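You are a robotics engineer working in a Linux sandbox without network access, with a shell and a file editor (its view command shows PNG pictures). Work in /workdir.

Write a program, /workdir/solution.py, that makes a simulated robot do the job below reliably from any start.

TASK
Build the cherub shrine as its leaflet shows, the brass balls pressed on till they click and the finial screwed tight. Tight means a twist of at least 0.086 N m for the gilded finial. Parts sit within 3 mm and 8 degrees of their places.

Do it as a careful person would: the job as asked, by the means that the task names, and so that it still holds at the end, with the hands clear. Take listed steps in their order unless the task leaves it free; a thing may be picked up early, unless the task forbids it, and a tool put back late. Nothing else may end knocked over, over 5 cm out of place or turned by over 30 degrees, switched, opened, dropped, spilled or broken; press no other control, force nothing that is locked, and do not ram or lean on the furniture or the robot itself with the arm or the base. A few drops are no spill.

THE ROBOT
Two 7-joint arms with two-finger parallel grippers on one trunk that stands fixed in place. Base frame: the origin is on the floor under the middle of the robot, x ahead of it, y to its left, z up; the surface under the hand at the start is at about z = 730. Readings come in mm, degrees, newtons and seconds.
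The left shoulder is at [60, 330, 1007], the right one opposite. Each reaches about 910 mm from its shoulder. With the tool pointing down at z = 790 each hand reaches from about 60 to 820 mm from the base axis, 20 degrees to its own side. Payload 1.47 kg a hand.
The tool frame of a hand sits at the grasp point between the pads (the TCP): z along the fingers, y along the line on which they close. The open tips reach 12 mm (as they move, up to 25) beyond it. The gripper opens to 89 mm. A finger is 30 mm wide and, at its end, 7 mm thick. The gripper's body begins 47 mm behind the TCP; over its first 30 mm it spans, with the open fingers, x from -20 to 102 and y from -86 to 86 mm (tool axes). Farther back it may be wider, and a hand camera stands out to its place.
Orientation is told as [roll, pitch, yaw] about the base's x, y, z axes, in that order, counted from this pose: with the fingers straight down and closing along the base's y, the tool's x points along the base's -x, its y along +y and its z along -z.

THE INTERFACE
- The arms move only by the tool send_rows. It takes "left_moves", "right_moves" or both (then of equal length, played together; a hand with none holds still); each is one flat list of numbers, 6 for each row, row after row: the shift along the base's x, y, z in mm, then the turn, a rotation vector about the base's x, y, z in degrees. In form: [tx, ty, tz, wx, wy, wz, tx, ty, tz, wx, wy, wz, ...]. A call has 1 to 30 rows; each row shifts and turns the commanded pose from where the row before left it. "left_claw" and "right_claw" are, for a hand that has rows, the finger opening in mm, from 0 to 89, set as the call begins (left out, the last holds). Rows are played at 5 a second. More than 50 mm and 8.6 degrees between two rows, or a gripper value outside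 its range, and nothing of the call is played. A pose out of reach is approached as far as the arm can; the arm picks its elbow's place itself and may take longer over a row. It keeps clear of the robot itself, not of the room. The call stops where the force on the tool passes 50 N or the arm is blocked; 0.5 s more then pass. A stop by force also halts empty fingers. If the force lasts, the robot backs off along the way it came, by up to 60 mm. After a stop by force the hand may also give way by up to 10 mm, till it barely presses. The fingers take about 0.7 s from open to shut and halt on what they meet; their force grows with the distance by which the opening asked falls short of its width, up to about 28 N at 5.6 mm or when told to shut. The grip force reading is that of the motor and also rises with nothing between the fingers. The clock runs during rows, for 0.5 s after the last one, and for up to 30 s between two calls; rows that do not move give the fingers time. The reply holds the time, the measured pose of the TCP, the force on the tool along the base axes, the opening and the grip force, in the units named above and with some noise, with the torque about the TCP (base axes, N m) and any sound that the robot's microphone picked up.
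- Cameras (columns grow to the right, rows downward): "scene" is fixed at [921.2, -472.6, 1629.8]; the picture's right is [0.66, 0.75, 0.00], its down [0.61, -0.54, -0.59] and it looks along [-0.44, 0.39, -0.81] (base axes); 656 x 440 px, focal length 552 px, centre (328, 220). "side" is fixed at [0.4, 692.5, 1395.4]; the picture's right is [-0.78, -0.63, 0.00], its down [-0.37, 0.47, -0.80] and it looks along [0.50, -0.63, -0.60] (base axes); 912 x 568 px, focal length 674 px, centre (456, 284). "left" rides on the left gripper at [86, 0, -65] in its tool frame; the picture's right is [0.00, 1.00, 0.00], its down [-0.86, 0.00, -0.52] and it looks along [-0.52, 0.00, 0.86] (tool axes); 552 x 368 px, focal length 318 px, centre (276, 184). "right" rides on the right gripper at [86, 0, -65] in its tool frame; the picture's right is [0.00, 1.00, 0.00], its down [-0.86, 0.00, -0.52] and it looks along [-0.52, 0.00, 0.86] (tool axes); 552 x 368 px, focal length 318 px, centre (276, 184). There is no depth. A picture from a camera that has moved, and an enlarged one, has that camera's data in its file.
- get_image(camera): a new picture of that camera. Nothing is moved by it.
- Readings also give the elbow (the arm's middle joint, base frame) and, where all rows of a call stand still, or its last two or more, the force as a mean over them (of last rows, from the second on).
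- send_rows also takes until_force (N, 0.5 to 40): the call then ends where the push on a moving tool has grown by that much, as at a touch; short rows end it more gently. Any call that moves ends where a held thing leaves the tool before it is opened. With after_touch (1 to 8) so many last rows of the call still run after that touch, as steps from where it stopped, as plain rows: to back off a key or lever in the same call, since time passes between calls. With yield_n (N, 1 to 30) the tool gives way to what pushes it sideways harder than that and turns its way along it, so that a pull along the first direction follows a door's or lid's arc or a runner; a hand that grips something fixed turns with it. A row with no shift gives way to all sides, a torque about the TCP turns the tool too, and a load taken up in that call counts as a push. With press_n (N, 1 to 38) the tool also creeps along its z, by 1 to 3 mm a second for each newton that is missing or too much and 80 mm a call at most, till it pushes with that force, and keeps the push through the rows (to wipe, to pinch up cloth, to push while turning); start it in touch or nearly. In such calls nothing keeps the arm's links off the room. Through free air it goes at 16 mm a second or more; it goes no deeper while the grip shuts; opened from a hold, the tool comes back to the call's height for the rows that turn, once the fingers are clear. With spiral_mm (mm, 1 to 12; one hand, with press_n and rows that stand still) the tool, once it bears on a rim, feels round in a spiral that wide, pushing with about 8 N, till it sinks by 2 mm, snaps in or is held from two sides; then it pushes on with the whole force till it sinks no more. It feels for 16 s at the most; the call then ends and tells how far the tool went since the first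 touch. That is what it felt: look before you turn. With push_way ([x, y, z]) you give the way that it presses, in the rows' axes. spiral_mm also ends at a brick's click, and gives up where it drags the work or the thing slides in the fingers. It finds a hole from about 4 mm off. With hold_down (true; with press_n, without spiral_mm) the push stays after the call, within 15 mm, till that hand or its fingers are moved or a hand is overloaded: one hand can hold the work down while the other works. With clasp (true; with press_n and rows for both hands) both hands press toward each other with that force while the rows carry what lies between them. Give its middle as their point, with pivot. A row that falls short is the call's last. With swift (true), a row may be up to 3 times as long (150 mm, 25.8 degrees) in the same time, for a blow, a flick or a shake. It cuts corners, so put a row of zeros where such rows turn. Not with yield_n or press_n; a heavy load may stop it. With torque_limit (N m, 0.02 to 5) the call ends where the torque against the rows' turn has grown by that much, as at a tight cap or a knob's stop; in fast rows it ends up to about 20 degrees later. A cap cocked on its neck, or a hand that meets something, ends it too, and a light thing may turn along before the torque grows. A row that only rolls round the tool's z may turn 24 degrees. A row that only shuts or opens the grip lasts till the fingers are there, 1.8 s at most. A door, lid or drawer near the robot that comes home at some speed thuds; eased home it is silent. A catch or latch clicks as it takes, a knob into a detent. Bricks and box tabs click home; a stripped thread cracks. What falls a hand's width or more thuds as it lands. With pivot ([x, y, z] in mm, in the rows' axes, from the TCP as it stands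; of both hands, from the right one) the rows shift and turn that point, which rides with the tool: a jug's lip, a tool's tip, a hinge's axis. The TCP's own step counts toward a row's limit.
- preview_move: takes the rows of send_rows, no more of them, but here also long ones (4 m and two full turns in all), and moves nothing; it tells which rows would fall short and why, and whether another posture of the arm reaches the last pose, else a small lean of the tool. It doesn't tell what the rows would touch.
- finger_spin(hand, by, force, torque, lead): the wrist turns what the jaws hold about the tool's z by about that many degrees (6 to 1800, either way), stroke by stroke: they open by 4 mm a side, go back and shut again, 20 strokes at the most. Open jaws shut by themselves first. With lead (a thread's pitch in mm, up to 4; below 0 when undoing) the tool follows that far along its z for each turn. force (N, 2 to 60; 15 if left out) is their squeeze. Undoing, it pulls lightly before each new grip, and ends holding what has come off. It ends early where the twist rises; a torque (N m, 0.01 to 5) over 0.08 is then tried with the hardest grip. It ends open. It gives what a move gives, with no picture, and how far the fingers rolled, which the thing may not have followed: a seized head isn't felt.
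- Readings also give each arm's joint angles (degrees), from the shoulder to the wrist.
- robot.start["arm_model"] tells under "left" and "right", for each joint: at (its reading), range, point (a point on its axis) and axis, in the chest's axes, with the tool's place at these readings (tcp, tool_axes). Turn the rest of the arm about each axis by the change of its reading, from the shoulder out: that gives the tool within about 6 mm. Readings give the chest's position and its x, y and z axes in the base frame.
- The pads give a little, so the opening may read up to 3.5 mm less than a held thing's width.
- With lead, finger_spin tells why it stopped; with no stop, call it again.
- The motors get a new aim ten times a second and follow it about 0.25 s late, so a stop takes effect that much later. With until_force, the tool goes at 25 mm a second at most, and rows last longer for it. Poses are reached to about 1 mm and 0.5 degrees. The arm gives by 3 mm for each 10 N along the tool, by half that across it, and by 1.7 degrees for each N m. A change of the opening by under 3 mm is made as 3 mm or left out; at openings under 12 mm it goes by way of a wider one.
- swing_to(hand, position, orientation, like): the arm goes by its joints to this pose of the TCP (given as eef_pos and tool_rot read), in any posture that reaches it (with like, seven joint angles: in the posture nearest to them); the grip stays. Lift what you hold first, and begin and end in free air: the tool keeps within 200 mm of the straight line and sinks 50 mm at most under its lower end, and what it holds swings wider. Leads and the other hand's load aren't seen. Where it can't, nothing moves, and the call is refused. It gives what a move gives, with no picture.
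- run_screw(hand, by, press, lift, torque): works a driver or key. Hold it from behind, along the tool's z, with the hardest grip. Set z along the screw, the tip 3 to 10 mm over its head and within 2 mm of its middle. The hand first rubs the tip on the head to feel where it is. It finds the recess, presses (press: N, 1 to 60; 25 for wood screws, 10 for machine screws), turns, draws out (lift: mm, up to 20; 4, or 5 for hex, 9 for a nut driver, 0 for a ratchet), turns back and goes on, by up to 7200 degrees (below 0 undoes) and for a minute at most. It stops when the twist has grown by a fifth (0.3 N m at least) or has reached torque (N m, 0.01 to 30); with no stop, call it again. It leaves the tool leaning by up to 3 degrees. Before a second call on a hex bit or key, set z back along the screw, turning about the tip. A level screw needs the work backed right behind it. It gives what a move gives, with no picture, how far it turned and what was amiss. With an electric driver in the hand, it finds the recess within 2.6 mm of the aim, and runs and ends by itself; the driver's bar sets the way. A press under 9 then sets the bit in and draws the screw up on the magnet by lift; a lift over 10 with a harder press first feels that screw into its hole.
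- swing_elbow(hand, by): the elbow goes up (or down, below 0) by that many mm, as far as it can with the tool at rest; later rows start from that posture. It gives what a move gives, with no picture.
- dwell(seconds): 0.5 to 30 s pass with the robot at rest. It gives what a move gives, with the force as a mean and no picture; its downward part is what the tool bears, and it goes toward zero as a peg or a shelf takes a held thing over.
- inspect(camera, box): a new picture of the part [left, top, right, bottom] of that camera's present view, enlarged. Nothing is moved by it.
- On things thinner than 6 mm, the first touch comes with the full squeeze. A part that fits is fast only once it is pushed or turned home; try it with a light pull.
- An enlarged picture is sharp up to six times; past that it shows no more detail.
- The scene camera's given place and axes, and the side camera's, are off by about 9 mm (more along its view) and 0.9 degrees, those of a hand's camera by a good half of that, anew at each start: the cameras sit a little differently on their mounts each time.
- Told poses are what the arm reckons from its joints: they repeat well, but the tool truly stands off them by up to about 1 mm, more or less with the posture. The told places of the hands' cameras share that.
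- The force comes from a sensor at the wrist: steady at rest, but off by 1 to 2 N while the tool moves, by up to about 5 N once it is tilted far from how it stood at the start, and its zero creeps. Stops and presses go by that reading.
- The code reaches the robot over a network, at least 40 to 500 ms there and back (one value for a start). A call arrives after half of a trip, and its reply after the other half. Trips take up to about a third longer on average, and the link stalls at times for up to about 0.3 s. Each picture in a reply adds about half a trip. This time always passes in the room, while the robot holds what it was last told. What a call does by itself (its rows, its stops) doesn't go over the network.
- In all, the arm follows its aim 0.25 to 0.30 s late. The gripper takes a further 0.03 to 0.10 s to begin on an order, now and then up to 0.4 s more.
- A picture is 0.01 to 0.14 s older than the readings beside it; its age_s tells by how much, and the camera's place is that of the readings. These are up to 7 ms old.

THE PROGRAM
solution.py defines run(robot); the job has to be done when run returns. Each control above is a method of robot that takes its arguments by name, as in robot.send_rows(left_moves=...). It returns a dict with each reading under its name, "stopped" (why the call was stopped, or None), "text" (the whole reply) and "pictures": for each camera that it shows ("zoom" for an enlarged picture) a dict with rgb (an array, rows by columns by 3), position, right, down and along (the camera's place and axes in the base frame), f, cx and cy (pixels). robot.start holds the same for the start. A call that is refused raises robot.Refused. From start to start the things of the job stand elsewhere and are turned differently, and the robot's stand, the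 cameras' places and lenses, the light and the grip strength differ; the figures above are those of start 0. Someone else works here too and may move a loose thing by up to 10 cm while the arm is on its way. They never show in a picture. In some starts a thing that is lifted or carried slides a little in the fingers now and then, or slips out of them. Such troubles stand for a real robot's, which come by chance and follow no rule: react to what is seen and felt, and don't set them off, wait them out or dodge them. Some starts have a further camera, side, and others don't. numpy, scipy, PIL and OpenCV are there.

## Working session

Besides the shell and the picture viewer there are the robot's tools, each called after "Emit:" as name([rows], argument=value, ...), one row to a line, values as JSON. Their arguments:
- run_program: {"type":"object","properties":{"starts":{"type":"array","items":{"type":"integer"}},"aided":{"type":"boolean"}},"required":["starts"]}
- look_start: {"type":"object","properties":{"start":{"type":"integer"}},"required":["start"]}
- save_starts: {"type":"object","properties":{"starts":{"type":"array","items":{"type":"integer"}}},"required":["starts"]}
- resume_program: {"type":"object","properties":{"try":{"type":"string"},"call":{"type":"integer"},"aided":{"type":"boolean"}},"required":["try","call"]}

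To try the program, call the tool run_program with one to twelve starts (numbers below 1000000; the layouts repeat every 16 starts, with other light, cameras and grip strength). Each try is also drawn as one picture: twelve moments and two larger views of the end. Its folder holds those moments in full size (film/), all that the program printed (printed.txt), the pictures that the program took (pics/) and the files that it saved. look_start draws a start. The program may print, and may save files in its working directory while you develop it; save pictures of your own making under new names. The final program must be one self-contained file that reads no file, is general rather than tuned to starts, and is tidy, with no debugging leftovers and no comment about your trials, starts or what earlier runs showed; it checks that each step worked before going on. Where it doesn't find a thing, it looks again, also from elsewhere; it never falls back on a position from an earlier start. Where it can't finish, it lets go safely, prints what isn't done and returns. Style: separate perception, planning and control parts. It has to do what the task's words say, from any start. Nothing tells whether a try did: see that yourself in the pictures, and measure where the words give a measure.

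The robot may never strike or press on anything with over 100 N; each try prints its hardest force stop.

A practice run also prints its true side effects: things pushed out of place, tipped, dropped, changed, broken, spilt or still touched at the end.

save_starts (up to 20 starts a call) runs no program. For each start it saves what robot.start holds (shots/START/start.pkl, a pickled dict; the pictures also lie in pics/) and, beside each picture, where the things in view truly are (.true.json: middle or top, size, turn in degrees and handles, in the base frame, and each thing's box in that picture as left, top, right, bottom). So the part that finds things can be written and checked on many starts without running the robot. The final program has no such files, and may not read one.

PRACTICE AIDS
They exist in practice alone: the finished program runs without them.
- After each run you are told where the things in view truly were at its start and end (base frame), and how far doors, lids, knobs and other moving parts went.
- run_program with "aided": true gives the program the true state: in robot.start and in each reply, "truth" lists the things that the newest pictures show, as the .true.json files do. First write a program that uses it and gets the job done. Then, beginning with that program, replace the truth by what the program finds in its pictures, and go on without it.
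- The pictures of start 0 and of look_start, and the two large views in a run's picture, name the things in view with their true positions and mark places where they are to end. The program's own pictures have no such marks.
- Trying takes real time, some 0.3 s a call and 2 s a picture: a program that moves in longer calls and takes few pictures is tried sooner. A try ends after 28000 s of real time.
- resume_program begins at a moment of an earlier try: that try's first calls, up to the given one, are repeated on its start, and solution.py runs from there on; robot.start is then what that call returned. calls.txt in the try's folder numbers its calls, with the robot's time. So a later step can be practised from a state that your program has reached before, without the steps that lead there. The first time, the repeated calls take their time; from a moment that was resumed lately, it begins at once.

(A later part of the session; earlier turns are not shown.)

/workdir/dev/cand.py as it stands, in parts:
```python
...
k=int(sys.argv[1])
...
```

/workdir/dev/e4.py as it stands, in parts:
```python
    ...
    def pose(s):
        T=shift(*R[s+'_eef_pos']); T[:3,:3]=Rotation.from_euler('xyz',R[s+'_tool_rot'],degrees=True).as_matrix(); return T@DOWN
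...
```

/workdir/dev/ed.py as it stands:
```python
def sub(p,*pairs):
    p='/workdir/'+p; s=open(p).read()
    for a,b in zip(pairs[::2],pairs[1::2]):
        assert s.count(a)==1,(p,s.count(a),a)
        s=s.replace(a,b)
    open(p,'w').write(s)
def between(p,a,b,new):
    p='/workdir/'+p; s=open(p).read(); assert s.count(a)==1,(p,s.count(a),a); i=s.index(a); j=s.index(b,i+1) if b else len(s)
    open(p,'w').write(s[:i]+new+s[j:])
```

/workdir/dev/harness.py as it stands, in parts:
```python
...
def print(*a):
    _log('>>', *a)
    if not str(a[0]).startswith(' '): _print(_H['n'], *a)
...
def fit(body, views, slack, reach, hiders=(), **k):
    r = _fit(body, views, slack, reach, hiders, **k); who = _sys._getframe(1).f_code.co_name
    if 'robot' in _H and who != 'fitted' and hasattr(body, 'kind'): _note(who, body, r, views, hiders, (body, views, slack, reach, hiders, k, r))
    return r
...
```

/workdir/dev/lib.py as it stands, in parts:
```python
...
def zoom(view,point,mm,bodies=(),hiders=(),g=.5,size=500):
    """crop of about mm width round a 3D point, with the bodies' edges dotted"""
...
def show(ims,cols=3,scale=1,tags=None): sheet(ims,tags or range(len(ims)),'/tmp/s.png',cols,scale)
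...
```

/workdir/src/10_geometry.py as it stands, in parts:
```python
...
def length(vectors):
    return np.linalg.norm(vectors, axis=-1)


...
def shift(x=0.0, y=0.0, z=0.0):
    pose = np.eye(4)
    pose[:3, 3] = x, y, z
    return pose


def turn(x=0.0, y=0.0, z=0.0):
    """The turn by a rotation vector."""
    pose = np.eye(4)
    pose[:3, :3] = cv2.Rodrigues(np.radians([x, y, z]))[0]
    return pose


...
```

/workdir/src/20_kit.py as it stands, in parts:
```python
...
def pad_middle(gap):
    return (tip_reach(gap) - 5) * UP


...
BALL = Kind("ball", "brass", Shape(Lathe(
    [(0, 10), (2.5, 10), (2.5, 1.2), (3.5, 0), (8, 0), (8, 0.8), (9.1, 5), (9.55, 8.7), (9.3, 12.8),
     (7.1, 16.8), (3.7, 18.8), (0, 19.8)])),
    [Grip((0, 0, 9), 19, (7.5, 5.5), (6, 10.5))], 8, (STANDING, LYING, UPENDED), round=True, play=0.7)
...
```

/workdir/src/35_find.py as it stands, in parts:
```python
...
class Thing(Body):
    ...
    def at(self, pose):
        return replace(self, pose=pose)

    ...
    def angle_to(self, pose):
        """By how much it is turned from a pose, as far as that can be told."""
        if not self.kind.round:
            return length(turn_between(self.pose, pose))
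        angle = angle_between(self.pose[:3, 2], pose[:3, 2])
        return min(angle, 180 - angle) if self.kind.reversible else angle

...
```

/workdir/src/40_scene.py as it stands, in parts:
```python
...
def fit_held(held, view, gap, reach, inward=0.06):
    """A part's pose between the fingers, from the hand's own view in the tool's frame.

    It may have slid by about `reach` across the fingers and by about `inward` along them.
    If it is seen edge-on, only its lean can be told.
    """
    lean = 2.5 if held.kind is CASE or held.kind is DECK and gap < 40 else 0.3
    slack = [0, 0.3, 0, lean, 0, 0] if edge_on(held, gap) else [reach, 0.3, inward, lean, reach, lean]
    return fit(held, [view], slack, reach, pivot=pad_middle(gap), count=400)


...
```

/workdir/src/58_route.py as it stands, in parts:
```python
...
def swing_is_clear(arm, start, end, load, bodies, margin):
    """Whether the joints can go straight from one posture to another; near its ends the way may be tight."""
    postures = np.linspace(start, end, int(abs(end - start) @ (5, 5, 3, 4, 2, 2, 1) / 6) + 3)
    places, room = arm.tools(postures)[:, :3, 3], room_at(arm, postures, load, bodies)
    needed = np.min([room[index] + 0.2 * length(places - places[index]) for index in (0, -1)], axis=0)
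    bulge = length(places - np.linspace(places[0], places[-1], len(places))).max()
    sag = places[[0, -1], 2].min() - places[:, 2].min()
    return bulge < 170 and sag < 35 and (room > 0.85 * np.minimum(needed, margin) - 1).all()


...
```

View /tmp/s.png

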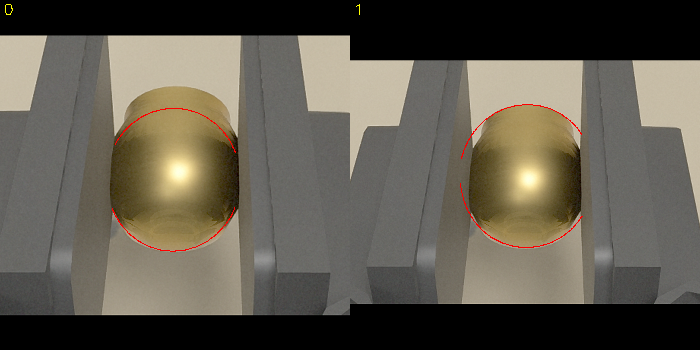

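```bash
cd /workdir/dev; cat > /tmp/x.py <<'P'
from ed import *
sub('src/58_route.py','''    needed = np.min([room[index] + 0.2 * length(places - places[index]) for index in (0, -1)], axis=0)
''','''    needed = np.min([room[index] + 0.2 * length(places - places[index]) for index in (0, -1)], axis=0).clip(max=margin)
''','''(room > 0.85 * np.minimum(needed, margin) - 1).all()''','''(room > needed - 0.15 * abs(needed) - 1).all()''')
sub('src/40_scene.py','''    return fit(held, [view], slack, reach, pivot=pad_middle(gap), count=400)''','''    return fit(held, [view], slack, reach, pivot=None if held.kind is BALL else pad_middle(gap), count=400)''')
from lib import *
import re
ims=[];keep=[]
for f in sorted(glob.glob('/workdir/runs/0[23]7_start*/fits/*pick_ball.pkl')):
    g,v,h,r=ld(f)
    key=f[:f.index('fits')+9]
    if (g[0].pose[2,2]>.95 and '50/fits/0289' not in f) or key in [k[0] for k in keep]: continue
    t=g[0]; best=None
    for tilt in (55,90,130):
        for yaw in range(0,360,45):
            P=shift(*t.middle)@turn(z=yaw)@turn(x=tilt)@shift(*-t.shape.middle)
            q=fit(t.at(P),v,[2,2,.3,12,12,12],2,h,count=160)
            if best is None or q.evidence>best.evidence: best=q
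    keep.append((key,t.at(best.pose),v,h)); print(key[-15:],desc(t),'-> tilt %.0f'%np.degrees(np.arccos(best.pose[2,2])),'turned by %.0f'%t.angle_to(best.pose),round(best.support,2),round(best.extent))
    ims.append(zoom(v[0],t.at(best.pose).middle,28,[t.at(best.pose)],size=300))
dump(keep,'balls.pkl'); show(ims,5)
P
python3 - < /tmp/x.py
```

```text
art33/fits/0175 ball [364, -242, 752] up-1.0 s0.72 -> tilt 43 turned by 137 0.52 76
art33/fits/0200 ball [350, -37, 752] up-1.0 s0.75 -> tilt 48 turned by 132 0.52 69
art33/fits/0224 ball [338, 43, 752] up-1.0 s0.77 -> tilt 38 turned by 142 0.52 76
art33/fits/0248 ball [418, -366, 740] up-1.0 s0.78 -> tilt 42 turned by 138 0.56 78
art36/fits/0194 ball [685, -368, 751] up-1.0 s0.71 -> tilt 46 turned by 134 0.53 76
art36/fits/0218 ball [663, -140, 751] up-1.0 s0.76 -> tilt 57 turned by 123 0.53 66
art36/fits/0242 ball [786, -120, 751] up-1.0 s0.74 -> tilt 28 turned by 152 0.52 77
art36/fits/0268 ball [781, 6, 751] up-1.0 s0.87 -> tilt 23 turned by 157 0.66 75
art36/fits/0283 ball [509, 180, 752] up-1.0 s0.84 -> tilt 37 turned by 143 0.58 72
art37/fits/0177 ball [624, -354, 739] up-1.0 s0.80 -> tilt 45 turned by 135 0.6 74
art37/fits/0202 ball [544, -360, 739] up-1.0 s0.77 -> tilt 56 turned by 124 0.6 73
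art37/fits/0229 ball [628, -169, 751] up-1.0 s0.74 -> tilt 45 turned by 135 0.62 74
art37/fits/0254 ball [516, -363, 739] up0.0 s0.78 -> tilt 89 turned by 1 0.79 72
art37/fits/0272 ball [491, 253, 751] up-1.0 s0.83 -> tilt 53 turned by 127 0.57 69
art40/fits/0209 ball [494, -313, 740] up-1.0 s0.79 -> tilt 47 turned by 133 0.59 67
art40/fits/0235 ball [320, -123, 752] up-1.0 s0.71 -> tilt 47 turned by 133 0.64 77
art40/fits/0260 ball [322, 89, 752] up-1.0 s0.79 -> tilt 49 turned by 131 0.54 66
art40/fits/0285 ball [592, -3, 752] up-1.0 s0.76 -> tilt 40 turned by 140 0.57 78
art41/fits/0285 ball [324, -309, 740] up-1.0 s0.80 -> tilt 46 turned by 134 0.66 87
art41/fits/0309 ball [347, -121, 752] up-1.0 s0.73 -> tilt 36 turned by 144 0.55 75
art41/fits/0334 ball [285, -19, 751] up-1.0 s0.70 -> tilt 45 turned by 135 0.54 75
art42/fits/0186 ball [349, -152, 752] up-1.0 s0.75 -> tilt 47 turned by 133 0.53 67
art42/fits/0210 ball [364, -196, 752] up-1.0 s0.75 -> tilt 44 turned by 136 0.55 67
art42/fits/0235 ball [342, -14, 752] up-1.0 s0.76 -> tilt 45 turned by 135 0.55 67
art42/fits/0253 ball [365, 67, 752] up-1.0 s0.75 -> tilt 45 turned by 135 0.55 65
art42/fits/0279 ball [644, -382, 739] up0.3 s0.63 -> tilt 105 turned by 34 0.57 78
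art42/fits/0319 ball [402, 244, 752] up-0.0 s0.38 -> tilt 118 turned by 26 0.78 69
art42/fits/0336 ball [382, 231, 751] up0.1 s0.54 -> tilt 88 turned by 2 0.76 69
art42/fits/0352 ball [406, 238, 751] up-1.0 s0.75 -> tilt 50 turned by 130 0.5 68
art43/fits/0217 ball [387, -82, 751] up-1.0 s0.76 -> tilt 53 turned by 127 0.55 77
art43/fits/0242 ball [337, -11, 751] up-1.0 s0.74 -> tilt 52 turned by 128 0.52 76
art43/fits/0267 ball [351, -262, 751] up-1.0 s0.69 -> tilt 47 turned by 133 0.52 76
art43/fits/0291 ball [630, -184, 739] up-1.0 s0.75 -> tilt 55 turned by 125 0.54 74
art44/fits/0212 ball [349, -222, 752] up-1.0 s0.75 -> tilt 50 turned by 130 0.52 67
art44/fits/0236 ball [633, 49, 752] up-1.0 s0.73 -> tilt 44 turned by 136 0.65 83
art44/fits/0262 ball [640, -90, 751] up-1.0 s0.42 -> tilt 97 turned by 83 0.48 32
art44/fits/0287 ball [674, -262, 739] up-1.0 s0.68 -> tilt 60 turned by 120 0.45 55
art45/fits/0197 ball [443, -350, 740] up-1.0 s0.79 -> tilt 40 turned by 140 0.59 75
art45/fits/0225 ball [372, -226, 751] up-1.0 s0.81 -> tilt 54 turned by 126 0.57 66
art45/fits/0249 ball [412, -216, 752] up-1.0 s0.81 -> tilt 46 turned by 134 0.58 78
art45/fits/0273 ball [353, -284, 752] up-1.0 s0.82 -> tilt 39 turned by 141 0.62 78
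art46/fits/0199 ball [556, -63, 751] up-1.0 s0.72 -> tilt 48 turned by 132 0.57 78
art46/fits/0222 ball [417, -295, 751] up-1.0 s0.76 -> tilt 49 turned by 131 0.54 67
art46/fits/0248 ball [580, -125, 752] up-1.0 s0.67 -> tilt 63 turned by 117 0.61 84
art46/fits/0273 ball [506, -257, 752] up-1.0 s0.71 -> tilt 126 turned by 54 0.43 142
art48/fits/0199 ball [339, -278, 751] up-1.0 s0.75 -> tilt 49 turned by 131 0.62 72
art48/fits/0219 ball [533, -456, 740] up-1.0 s0.73 -> tilt 39 turned by 141 0.56 78
art48/fits/0243 ball [340, -332, 752] up-1.0 s0.77 -> tilt 45 turned by 135 0.68 86
art48/fits/0267 ball [507, -243, 751] up-1.0 s0.74 -> tilt 34 turned by 146 0.58 55
art48/fits/0292 ball [435, -436, 739] up0.0 s0.57 -> tilt 93 turned by 176 0.8 71
art48/fits/0295 ball [435, -439, 740] up-0.0 s0.81 -> tilt 93 turned by 3 0.75 75
art48/fits/0313 ball [404, 179, 751] up-1.0 s0.83 -> tilt 48 turned by 132 0.59 69
art50/fits/0183 ball [356, -207, 751] up-1.0 s0.73 -> tilt 46 turned by 134 0.58 75
art50/fits/0207 ball [336, -164, 751] up-1.0 s0.74 -> tilt 40 turned by 140 0.53 75
art50/fits/0234 ball [362, -442, 751] up-1.0 s0.79 -> tilt 39 turned by 141 0.62 74
art50/fits/0261 ball [523, -480, 739] up0.3 s0.65 -> tilt 71 turned by 2 0.76 95
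art50/fits/0289 ball [298, 105, 752] up1.0 s0.68 -> tilt 62 turned by 62 0.62 75
art50/fits/0374 ball [465, -171, 814] up-0.1 s0.42 -> tilt 69 turned by 76 0.65 68
art51/fits/0229 ball [445, -65, 751] up-1.0 s0.76 -> tilt 33 turned by 147 0.54 71
art51/fits/0253 ball [401, -149, 752] up-1.0 s0.68 -> tilt 49 turned by 131 0.49 74
art51/fits/0277 ball [620, -73, 752] up-1.0 s0.67 -> tilt 46 turned by 134 0.54 66
art51/fits/0302 ball [546, -366, 739] up0.0 s0.73 -> tilt 86 turned by 1 0.78 72
art51/fits/0320 ball [505, 289, 752] up-1.0 s0.84 -> tilt 50 turned by 130 0.59 67
art53/fits/0193 ball [625, -353, 739] up-1.0 s0.76 -> tilt 46 turned by 134 0.57 67
art53/fits/0218 ball [545, -360, 739] up-1.0 s0.74 -> tilt 60 turned by 120 0.6 72
art53/fits/0244 ball [628, -168, 751] up-1.0 s0.75 -> tilt 50 turned by 130 0.63 74
art53/fits/0269 ball [516, -364, 739] up0.1 s0.78 -> tilt 90 turned by 3 0.83 71
art53/fits/0297 ball [491, 252, 751] up-1.0 s0.82 -> tilt 47 turned by 133 0.58 67
art55/fits/0225 ball [347, -63, 752] up-1.0 s0.79 -> tilt 51 turned by 129 0.57 68
art55/fits/0251 ball [299, -140, 752] up-1.0 s0.76 -> tilt 49 turned by 131 0.58 66
art55/fits/0279 ball [445, -361, 752] up-1.0 s0.64 -> tilt 51 turned by 129 0.5 68
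art55/fits/0305 ball [307, -333, 751] up-1.0 s0.79 -> tilt 38 turned by 142 0.66 73
art57/fits/0188 ball [285, -19, 752] up-1.0 s0.78 -> tilt 42 turned by 138 0.55 82
art57/fits/0214 ball [347, -121, 752] up-1.0 s0.68 -> tilt 38 turned by 142 0.5 77
art57/fits/0238 ball [324, -309, 740] up-1.0 s0.73 -> tilt 41 turned by 139 0.55 75
art57/fits/0262 ball [529, -158, 752] up-1.0 s0.71 -> tilt 34 turned by 146 0.55 68
art58/fits/0202 ball [350, -152, 752] up-1.0 s0.75 -> tilt 52 turned by 128 0.54 66
art58/fits/0226 ball [365, -196, 752] up-1.0 s0.77 -> tilt 51 turned by 129 0.57 65
art58/fits/0251 ball [343, -13, 752] up-1.0 s0.76 -> tilt 38 turned by 142 0.54 75
art58/fits/0275 ball [645, -380, 740] up-1.0 s0.71 -> tilt 57 turned by 123 0.54 69
art58/fits/0295 ball [643, -379, 739] up0.2 s0.55 -> tilt 56 turned by 21 0.6 61
art58/fits/0330 ball [399, 248, 751] up-1.0 s0.82 -> tilt 41 turned by 139 0.57 76
art59/fits/0259 ball [351, -261, 751] up-1.0 s0.69 -> tilt 53 turned by 127 0.52 69
art59/fits/0283 ball [338, -10, 751] up-1.0 s0.71 -> tilt 56 turned by 124 0.5 69
art59/fits/0307 ball [388, -81, 751] up-1.0 s0.64 -> tilt 42 turned by 138 0.57 77
art59/fits/0331 ball [630, -184, 740] up-1.0 s0.79 -> tilt 56 turned by 124 0.6 76
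art61/fits/0216 ball [371, -226, 752] up-1.0 s0.74 -> tilt 49 turned by 131 0.55 67
art61/fits/0240 ball [443, -350, 740] up-1.0 s0.73 -> tilt 42 turned by 138 0.54 79
art61/fits/0267 ball [352, -284, 752] up-1.0 s0.73 -> tilt 46 turned by 134 0.55 76
art61/fits/0290 ball [411, -216, 752] up-1.0 s0.74 -> tilt 38 turned by 142 0.54 78
art63/fits/0232 ball [469, -180, 751] up-1.0 s0.56 -> tilt 47 turned by 133 0.42 74
art63/fits/0256 ball [574, -284, 751] up-1.0 s0.79 -> tilt 48 turned by 132 0.58 73
art63/fits/0280 ball [705, -280, 751] up-1.0 s0.74 -> tilt 47 turned by 133 0.54 58
art63/fits/0305 ball [403, -431, 740] up0.4 s0.69 -> tilt 47 turned by 116 0.53 67
art63/fits/0308 ball [403, -430, 740] up0.5 s0.52 -> tilt 57 turned by 116 0.81 39
art63/fits/0311 ball [402, -430, 740] up0.5 s0.84 -> tilt 59 turned by 3 0.56 67
```

View /tmp/s.png

```text
read_image /tmp/s.png failed: ret.returncode=1, ret.stderr=b'convert: the picture is 1500x6000 pixels; each side may be at most 4096\n'
```

```bash
cd /workdir; wc -l src/*.py; ls; ls dev
```

```text
    15 src/00_head.py
   284 src/10_geometry.py
   229 src/20_kit.py
   172 src/30_fit.py
   231 src/35_find.py
   183 src/40_scene.py
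   149 src/50_arm.py
   236 src/55_grasp.py
   101 src/58_route.py
   195 src/70_hand.py
   152 src/75_look.py
   325 src/80_job.py
  2272 total
bak
dev
pics
runs
shots
solution.py
src
start0
C0.pkl
C1.pkl
ba.py
ba0.py
balls.pkl
base.py
cal0.pkl
cand.py
e1.py
e2.py
e3.py
e4.py
ed.py
fs.py
harness.py
lg.py
lib.py
mk.sh
mounts.pkl
pickstat.py
pk.py
pm.py
rs.sh
sc16.pkl
sc17.pkl
sc18.pkl
sc19.pkl
sc20.pkl
sc21.pkl
sc22.pkl
sc23.pkl
sc24.pkl
sc25.pkl
sc26.pkl
sc27.pkl
sc28.pkl
sc29.pkl
sc30.pkl
sc31.pkl
sheet.py
sv0.pkl
sv1.pkl
sv10.pkl
sv11.pkl
sv2.pkl
sv3.pkl
sv4.pkl
sv5.pkl
sw.py
t_find.py
t_plan.py
t_rest.py
t_show.py
t_stock.py
x1.py
x2.py
```

```bash
cd /workdir; cat src/80_job.py
```

```text
# ---------------------------------------------------------------------------
# Control: taking and seating the parts, and the job as a whole
# ---------------------------------------------------------------------------

HOVER = 3.0
ENTERED = {step.kind: 0.35 * step.kind.engagement for step in STEPS} | {BALL: 4.5, WING: 9, FINIAL: 8.5}
PRESSES = (27, 38, 38, 38)
TIGHTENING = 0.11
LEAST_SCREWING = 1000
MOST_SETBACKS = 10


class Builder(Workplace):
    """Carries out the leaflet's steps.

    `setbacks` counts those of the present step, and `unchecked` is its part while that has been
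    let go in its seat but hasn't been seen to sit there.
    """

    def __init__(self, robot):
        super().__init__(robot)
        self.setbacks, self.unchecked, self.faults = 0, None, []

    def pick(self, hand, move):
        thing, scene, name = move.thing, self.scene, move.thing.kind.name
        self.go(hand, hand.beside(move.pick, back=STANDOFF))
        hand.set_gap(move.grasp.opening)
        view, hiders = hand.close_up(thing.corners), scene.hiders([thing])
        seen, result = recognise([thing], [view], hiders, 2)
        if seen.support < 0.3 and result.extent > thing.shape.radius:
            raise Setback(f"the {name} isn't where it was", thing)
        other, rival = recognise([seen.reversed()], [view], hiders, 2)
        if rival.support > result.support + 0.08 and thing.kind in (BALL, CUP, CANDLE, DECK):
            scene.loose[scene.loose.index(thing)] = other
            raise Setback(f"the {name} lies the other way round")
        tool = min(equivalents(seen) @ move.grasp.tool, key=lambda tool: length(turn_between(tool, move.pick)))
        hand.slide(hand.beside(tool, back=50))
        hand.slide(hand.beside(tool, back=30), tool @ shift(z=-10), tool, pace=4, until_force=6)
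        hand.must_be_at(tool, thing)
        hand.set_gap(0)
        if not max(move.grasp.width - 4, 1) < hand.gap < move.grasp.width + 2.5:
            raise Setback(f"the fingers missed the {name}", thing)
        pose = shift(*(inverse(hand.tool) @ tool)[:3, 3] * (1, 0, 1)) @ inverse(move.grasp.tool)
        if thing.kind is COG:
            pose = pose @ turn(z=yaw_of(inverse(tool @ pose) @ seen.pose))
        hand.held, hand.grasp = seen.at(pose), move.grasp
        scene.loose.remove(thing)
        self.lift(hand, scene.sunk(seen))

    def lift(self, hand, sunk):
        tool = hand.tool
        hand.slide(shift(z=sunk + 3) @ tool, hand.beside(tool, up=sunk + LIFT), pace=7)

    def check_hold(self, hand):
        """Measures how the part sits between the fingers. A slide along them is hard to see and needs more proof."""
        held, gap = hand.held, hand.gap
        view = hand.close_up(hand.part.corners).from_tool(hand.mount, fingers(gap))
        steady, across = (fit_held(held, view, gap, reach) for reach in (1, 5))
        along = fit_held(held.at(fit_held(held, view, gap, 4, 4).pose), view, gap, 1.5, 4)
        proofs = (0, 0.02, 0.04 if self.setbacks % 2 else 0.25)
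        best, _ = max(zip((steady, across, along), proofs), key=lambda pair: pair[0].support - pair[1])
        if best.support > 0.25:
            hand.held = held.at(best.pose)

    def check_face(self, hand):
        """Has the other hand measure how a flat part sits between the fingers."""
        if edge_on(hand.held, hand.gap):
            result = fit_face(hand.held, self.show(hand), hand.gap)
            if result.support > 0.25:
                hand.held = hand.held.at(result.pose)

    def set_down(self, hand, move):
        self.check_face(hand)
        self.go(hand, hand.beside(move.place, up=STAND_DEPTH + LIFT))
        self.check_hold(hand)
        above = shift(z=6) @ tool_for(hand.held, move.goal.at(move.place @ inverse(move.grasp.tool)), move.place)
        hand.slide(above)
        hand.must_be_at(above)
        hand.lower(9, 2.5)
        self.scene.loose.append(move.goal)
        hand.let_go()
        hand.back_off()

    def vantage(self, hand, above, step):
        """A pose that shows the shrine well, and the foot of a dark part against the bright board."""
        scene, rated = self.scene, []
        hosts = [scene.shrine[number] for number in {0, step.host} if not STEPS[number].kind.round]
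        for tool in vantages(hand.arm, above, load_balls(hand.gap, hand.held), self.obstacles(hand)):
            view = hand.view_at(tool, hand.lens)
            merit = 1
            if step.kind in (CASE, PANEL, MEDALLION):
                foot = np.unique(transform(tool, hand.held.foot), axis=0)
                foot = foot[length(foot - view.eye).argsort()[:2]]
                foot = np.linspace(*foot, 5)
                backdrop = np.linspace(foot, view.on_level(view.project(foot), LEVELS[1]), 15).reshape(-1, 3)
                merit = 0.5 + distance_to([scene.leaflet, *scene.shrine], backdrop).min() / 20
            merit = min(merit, *[firmness(host, view, scene.hiders([host]), above[:3, 3]) / 15 for host in hosts])
            if merit >= 1:
                return tool
            rated.append((merit, tool))
        return max(rated, key=lambda pair: pair[0])[1]

    def aim(self, hand, step, near):
        """Measures the part and its seat, and brings the one close above the other."""
        scene, kind = self.scene, step.kind
        self.check_face(hand)
        self.go(hand, self.vantage(hand, hand.beside(near, up=kind.engagement + LIFT), step))
        views = [hand.view()]
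        if not scene.follow_host(0, views, (1, 4)):
            raise Setback("the shrine isn't where it was", scene.shrine[0])
        self.check_hold(hand)
        if step.host:
            views.append(hand.close_up(scene.seat(step).foot + kind.engagement * UP, 40))
            scene.follow_host(step.host, views, (1, 3))
        home = tool_for(hand.held, scene.target(step), near)
        if length(hand.way_to(hand.beside(home, up=kind.engagement + LIFT))[:3]) > 20:
            self.travel(hand, hand.beside(home, up=kind.engagement + LIFT))
        hand.slide(shift(z=kind.engagement + 9) @ home, pace=8)
        hand.settle()
        close = hand.close_up(np.r_[hand.part.foot, scene.seat(step).foot + kind.engagement * UP], 30)
        close.doubt = 0
        hand.held = hand.held.at(fit_held(hand.held, close.from_tool(hand.mount, fingers(hand.gap)), hand.gap, 0.3).pose)
        scene.follow_host(step.host, [*views, close], (0.6,))

    def peck(self, hand, home):
        """Lowers the part till it touches, lets a chamfer guide it, and gives its height over its seat."""
        kind = hand.held.kind

        def height():
            return -hand.way_to(home)[2]

        hand.lower(height() + 1.5, 7 if kind.round else 3)
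        landing = height()
        if landing > ENTERED[kind] if kind.round else 2.5 < landing < kind.engagement - 3.5:
            hand.push_down(5, rows=5, give=1)
            if ENTERED[kind] < height() < landing - 1.5:
                hand.lower(height() + 1.5, 7)
        return height()

    def insert(self, hand, step, near):
        """Lowers the part into its seat, trying further and further aside whenever it lands on the rim."""
        kind = step.kind
        home = tool_for(hand.held, self.scene.target(step), near)
        eye, foot = (hand.tool @ hand.mount)[:3, 3], hand.part.foot
        sight = foot[length(foot - eye).argmin()] - eye
        flat = edge_on(hand.held, hand.gap)
        correction, asides = np.zeros(2), 3 if flat or kind in LARGE else 7
        for number in (0, 0, *(np.arange(asides) + asides * self.setbacks) % 21 + 1):
            aside = 0.45 * np.sqrt(number) * np.exp(2.4j * number)
            offset = correction + (aside.real, aside.imag)
            hand.align(shift(*offset, kind.engagement + HOVER) @ home)
            height = self.peck(hand, home)
            if height < ENTERED[kind]:
                return
            if not flat:  # One camera can't tell distances well, so a miss in height is one along its line of sight.
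                correction = np.clip(height - kind.engagement, -4 if kind.round else -1, 4) * sight[:2] / sight[2]
            hand.slide(shift(z=max(kind.engagement - height, 0) + HOVER + 1) @ hand.tool, pace=3)
        raise Setback(f"the {kind.name} doesn't go into its seat")

    def press_on(self, hand, ball):
        """Presses a ball down with the shut fingertips, harder each time, and tells whether it has clicked."""
        tool = hand.tool
        touching = shift(*ball.middle - transform(tool, (tip_reach(0) + 10) * UP)) @ tool
        hand.slide(tool @ shift(z=-20), shift(z=3) @ touching, pace=8)
        hand.set_gap(0)
        for force in PRESSES:
            hand.push_down(force)
            hand.push_down(1)
            sounds = " ".join(hand.link.heard)
            if sounds.rfind("snap") > sounds.rfind("pop"):
                return True
        return False

    def screw_on(self, hand):
        """Spins the finial down and tells whether it has come tight. If it binds early, it is started anew."""
        rolled = 0
        for _ in range(7):
            reply = hand.link.call("finger_spin", hand=hand.side, by=1440, torque=TIGHTENING, lead=1)
            rolled += reply["fingers rolled"]
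            if "torque asked for" not in (reply["stopped"] or ""):
                continue
            if rolled > LEAST_SCREWING:
                return True
            hand.link.call("finger_spin", hand=hand.side, by=-rolled - 90, lead=-1)
            rolled = 0
        return False

    def seat(self, hand, step, near):
        """Puts the part in the hand into its seat and makes it fast if it is meant to be."""
        scene, kind = self.scene, step.kind
        self.aim(hand, step, near)
        free_force = hand.reading("force")
        hand.link.heard.clear()
        self.insert(hand, step, near)
        hand.ease(free_force)
        part = hand.part
        tight = kind is FINIAL and self.screw_on(hand)
        self.unchecked = part
        hand.let_go()
        clicked = kind is BALL and self.press_on(hand, part)
        hand.back_off()
        seat = scene.seat(step, part)
        if tight or clicked:
            self.accept(seat)
        elif kind not in (BALL, FINIAL) and (seen := scene.glance_at(seat, hand.close_up(seat.corners))):
            self.accept(seen)

    def check_seat(self, step):
        """Looks from all round at the part that has been let go in its seat."""
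        scene, kind, seat = self.scene, step.kind, self.scene.seat(step)
        views = self.look_round(seat.middle, 190 + 1.5 * seat.shape.radius)
        for host in sorted({0, step.host}):
            scene.follow_host(host, views, (1, 4))
        seat, self.unchecked = scene.seat(step, self.unchecked), None
        part = scene.examine(seat, views)
        if part.support < 0.3:
            raise Setback(f"the {kind.name} isn't in its seat", seat)
        if length(part.middle - seat.middle) > (1.8 if kind is BALL else 3.5) or part.angle_to(seat.pose) > 7:
            scene.loose.append(part)
            raise Setback(f"the {kind.name} hasn't gone home")
        if kind is FINIAL:
            self.faults.append("tightening the finial")
        self.accept(part)

    def accept(self, part):
        self.scene.shrine.append(part)
        self.setbacks, self.unchecked = 0, None

    def put_aside(self, hand):
        """Sets the part in the hand down on a free place and gives it."""
        planner, part = Planner(self.scene, list(self.hands)), hand.part
        planner.holding(hand.arm, part, hand.grasp)
        move = planner.move_aside(part)
        if np.isinf(move.cost):
            raise Setback(f"there is no room to put the {part.kind.name} down")
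        self.set_down(hand, move)
        return move.goal

    def do(self, step):
        """Brings a step's part into its seat, or one move nearer to it."""
        scene = self.scene
        holders = [hand for hand in self.hands.values() if hand.held]
        parts = [hand.part for hand in holders] or [thing for thing in scene.loose if thing.kind is step.kind]
        if self.unchecked:
            return self.check_seat(step)
        if not parts:
            return self.hunt(step.kind)
        if step.kind is WING and len(parts) == 2 and not self.surplus()[WING]:
            parts = [one_of_pair(scene, list(self.hands), parts)]
        planner = Planner(scene, list(self.hands), scene.target(step))
        for hand in holders:
            planner.holding(hand.arm, parts[0], hand.grasp)
        move = planner.first_move(parts)
        if np.isinf(move.cost):
            for arm in self.hands:
                arm.shunned.clear()
            raise Setback(f"there is no way to bring the {step.kind.name} to its seat", None if holders else parts[0])
        hand = self.hands[move.arm]
        if not holders:
            self.pick(hand, move)
        if move.goal is planner.seat:
            return self.seat(hand, step, move.place)
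        return self.set_down(hand, move)

    def get_clear(self, lost=None):
        """Takes a hand that is in among the things back into free air."""
        for hand in self.hands.values():
            balls = carried_balls(hand.tool[None], load_balls(hand.gap, hand.held))
            if clearance(balls, self.scene.bodies() + ([lost] if lost else []), MARGIN)[0] < 12:
                if hand.held:
                    self.lift(hand, 0)
                else:
                    hand.set_gap(min(hand.gap + 8, WIDEST))
                    hand.back_off()

    def recover(self, setback):
        """Gets ready to go on after a setback. A part that keeps giving trouble is put down and looked at anew."""
        self.get_clear(setback.lost)
        if setback.lost:
            self.find_again(setback.lost)
        for hand in self.hands.values():
            if hand.held and STANDING in hand.held.kind.rests and self.setbacks % 3 == 0:
                part = self.put_aside(hand)
                if part.kind is not MEDALLION:  # Its faces look alike.
                    self.find_again(part)

    def build(self):
        setback = None
        while (done := len(self.scene.shrine)) < len(STEPS):
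            try:
                if setback:
                    self.recover(setback)
                setback = None
                self.do(STEPS[done])
            except Setback as trouble:
                print(f"Step {done}: {trouble}.")
                setback, self.setbacks = trouble, self.setbacks + 1
                if self.setbacks > MOST_SETBACKS or self.vain_hunts == len(SURVEY_DISTANCES):
                    return

    def finish(self):
        """Empties the hands and takes them away."""
        for _ in range(4):
            try:
                self.get_clear()
                for hand in sorted(self.hands.values(), key=lambda hand: not hand.held):
                    if hand.held:
                        self.put_aside(hand)
                    self.park(hand)
                return
            except Setback as trouble:
                print(f"While finishing: {trouble}.")


def run(robot):
    builder = Builder(robot)
    try:
        builder.get_ready()
        builder.build()
        builder.finish()
    except Setback as trouble:
        print(f"Stopped: {trouble}.")
    done = len(builder.scene.shrine) if builder.scene else 0
    undone = builder.faults + [f"seating the {step.kind.name}" for step in STEPS[max(done, 1):]]
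    print(f"Not done: {', '.join(undone)}." if undone else "The shrine is built.")
```

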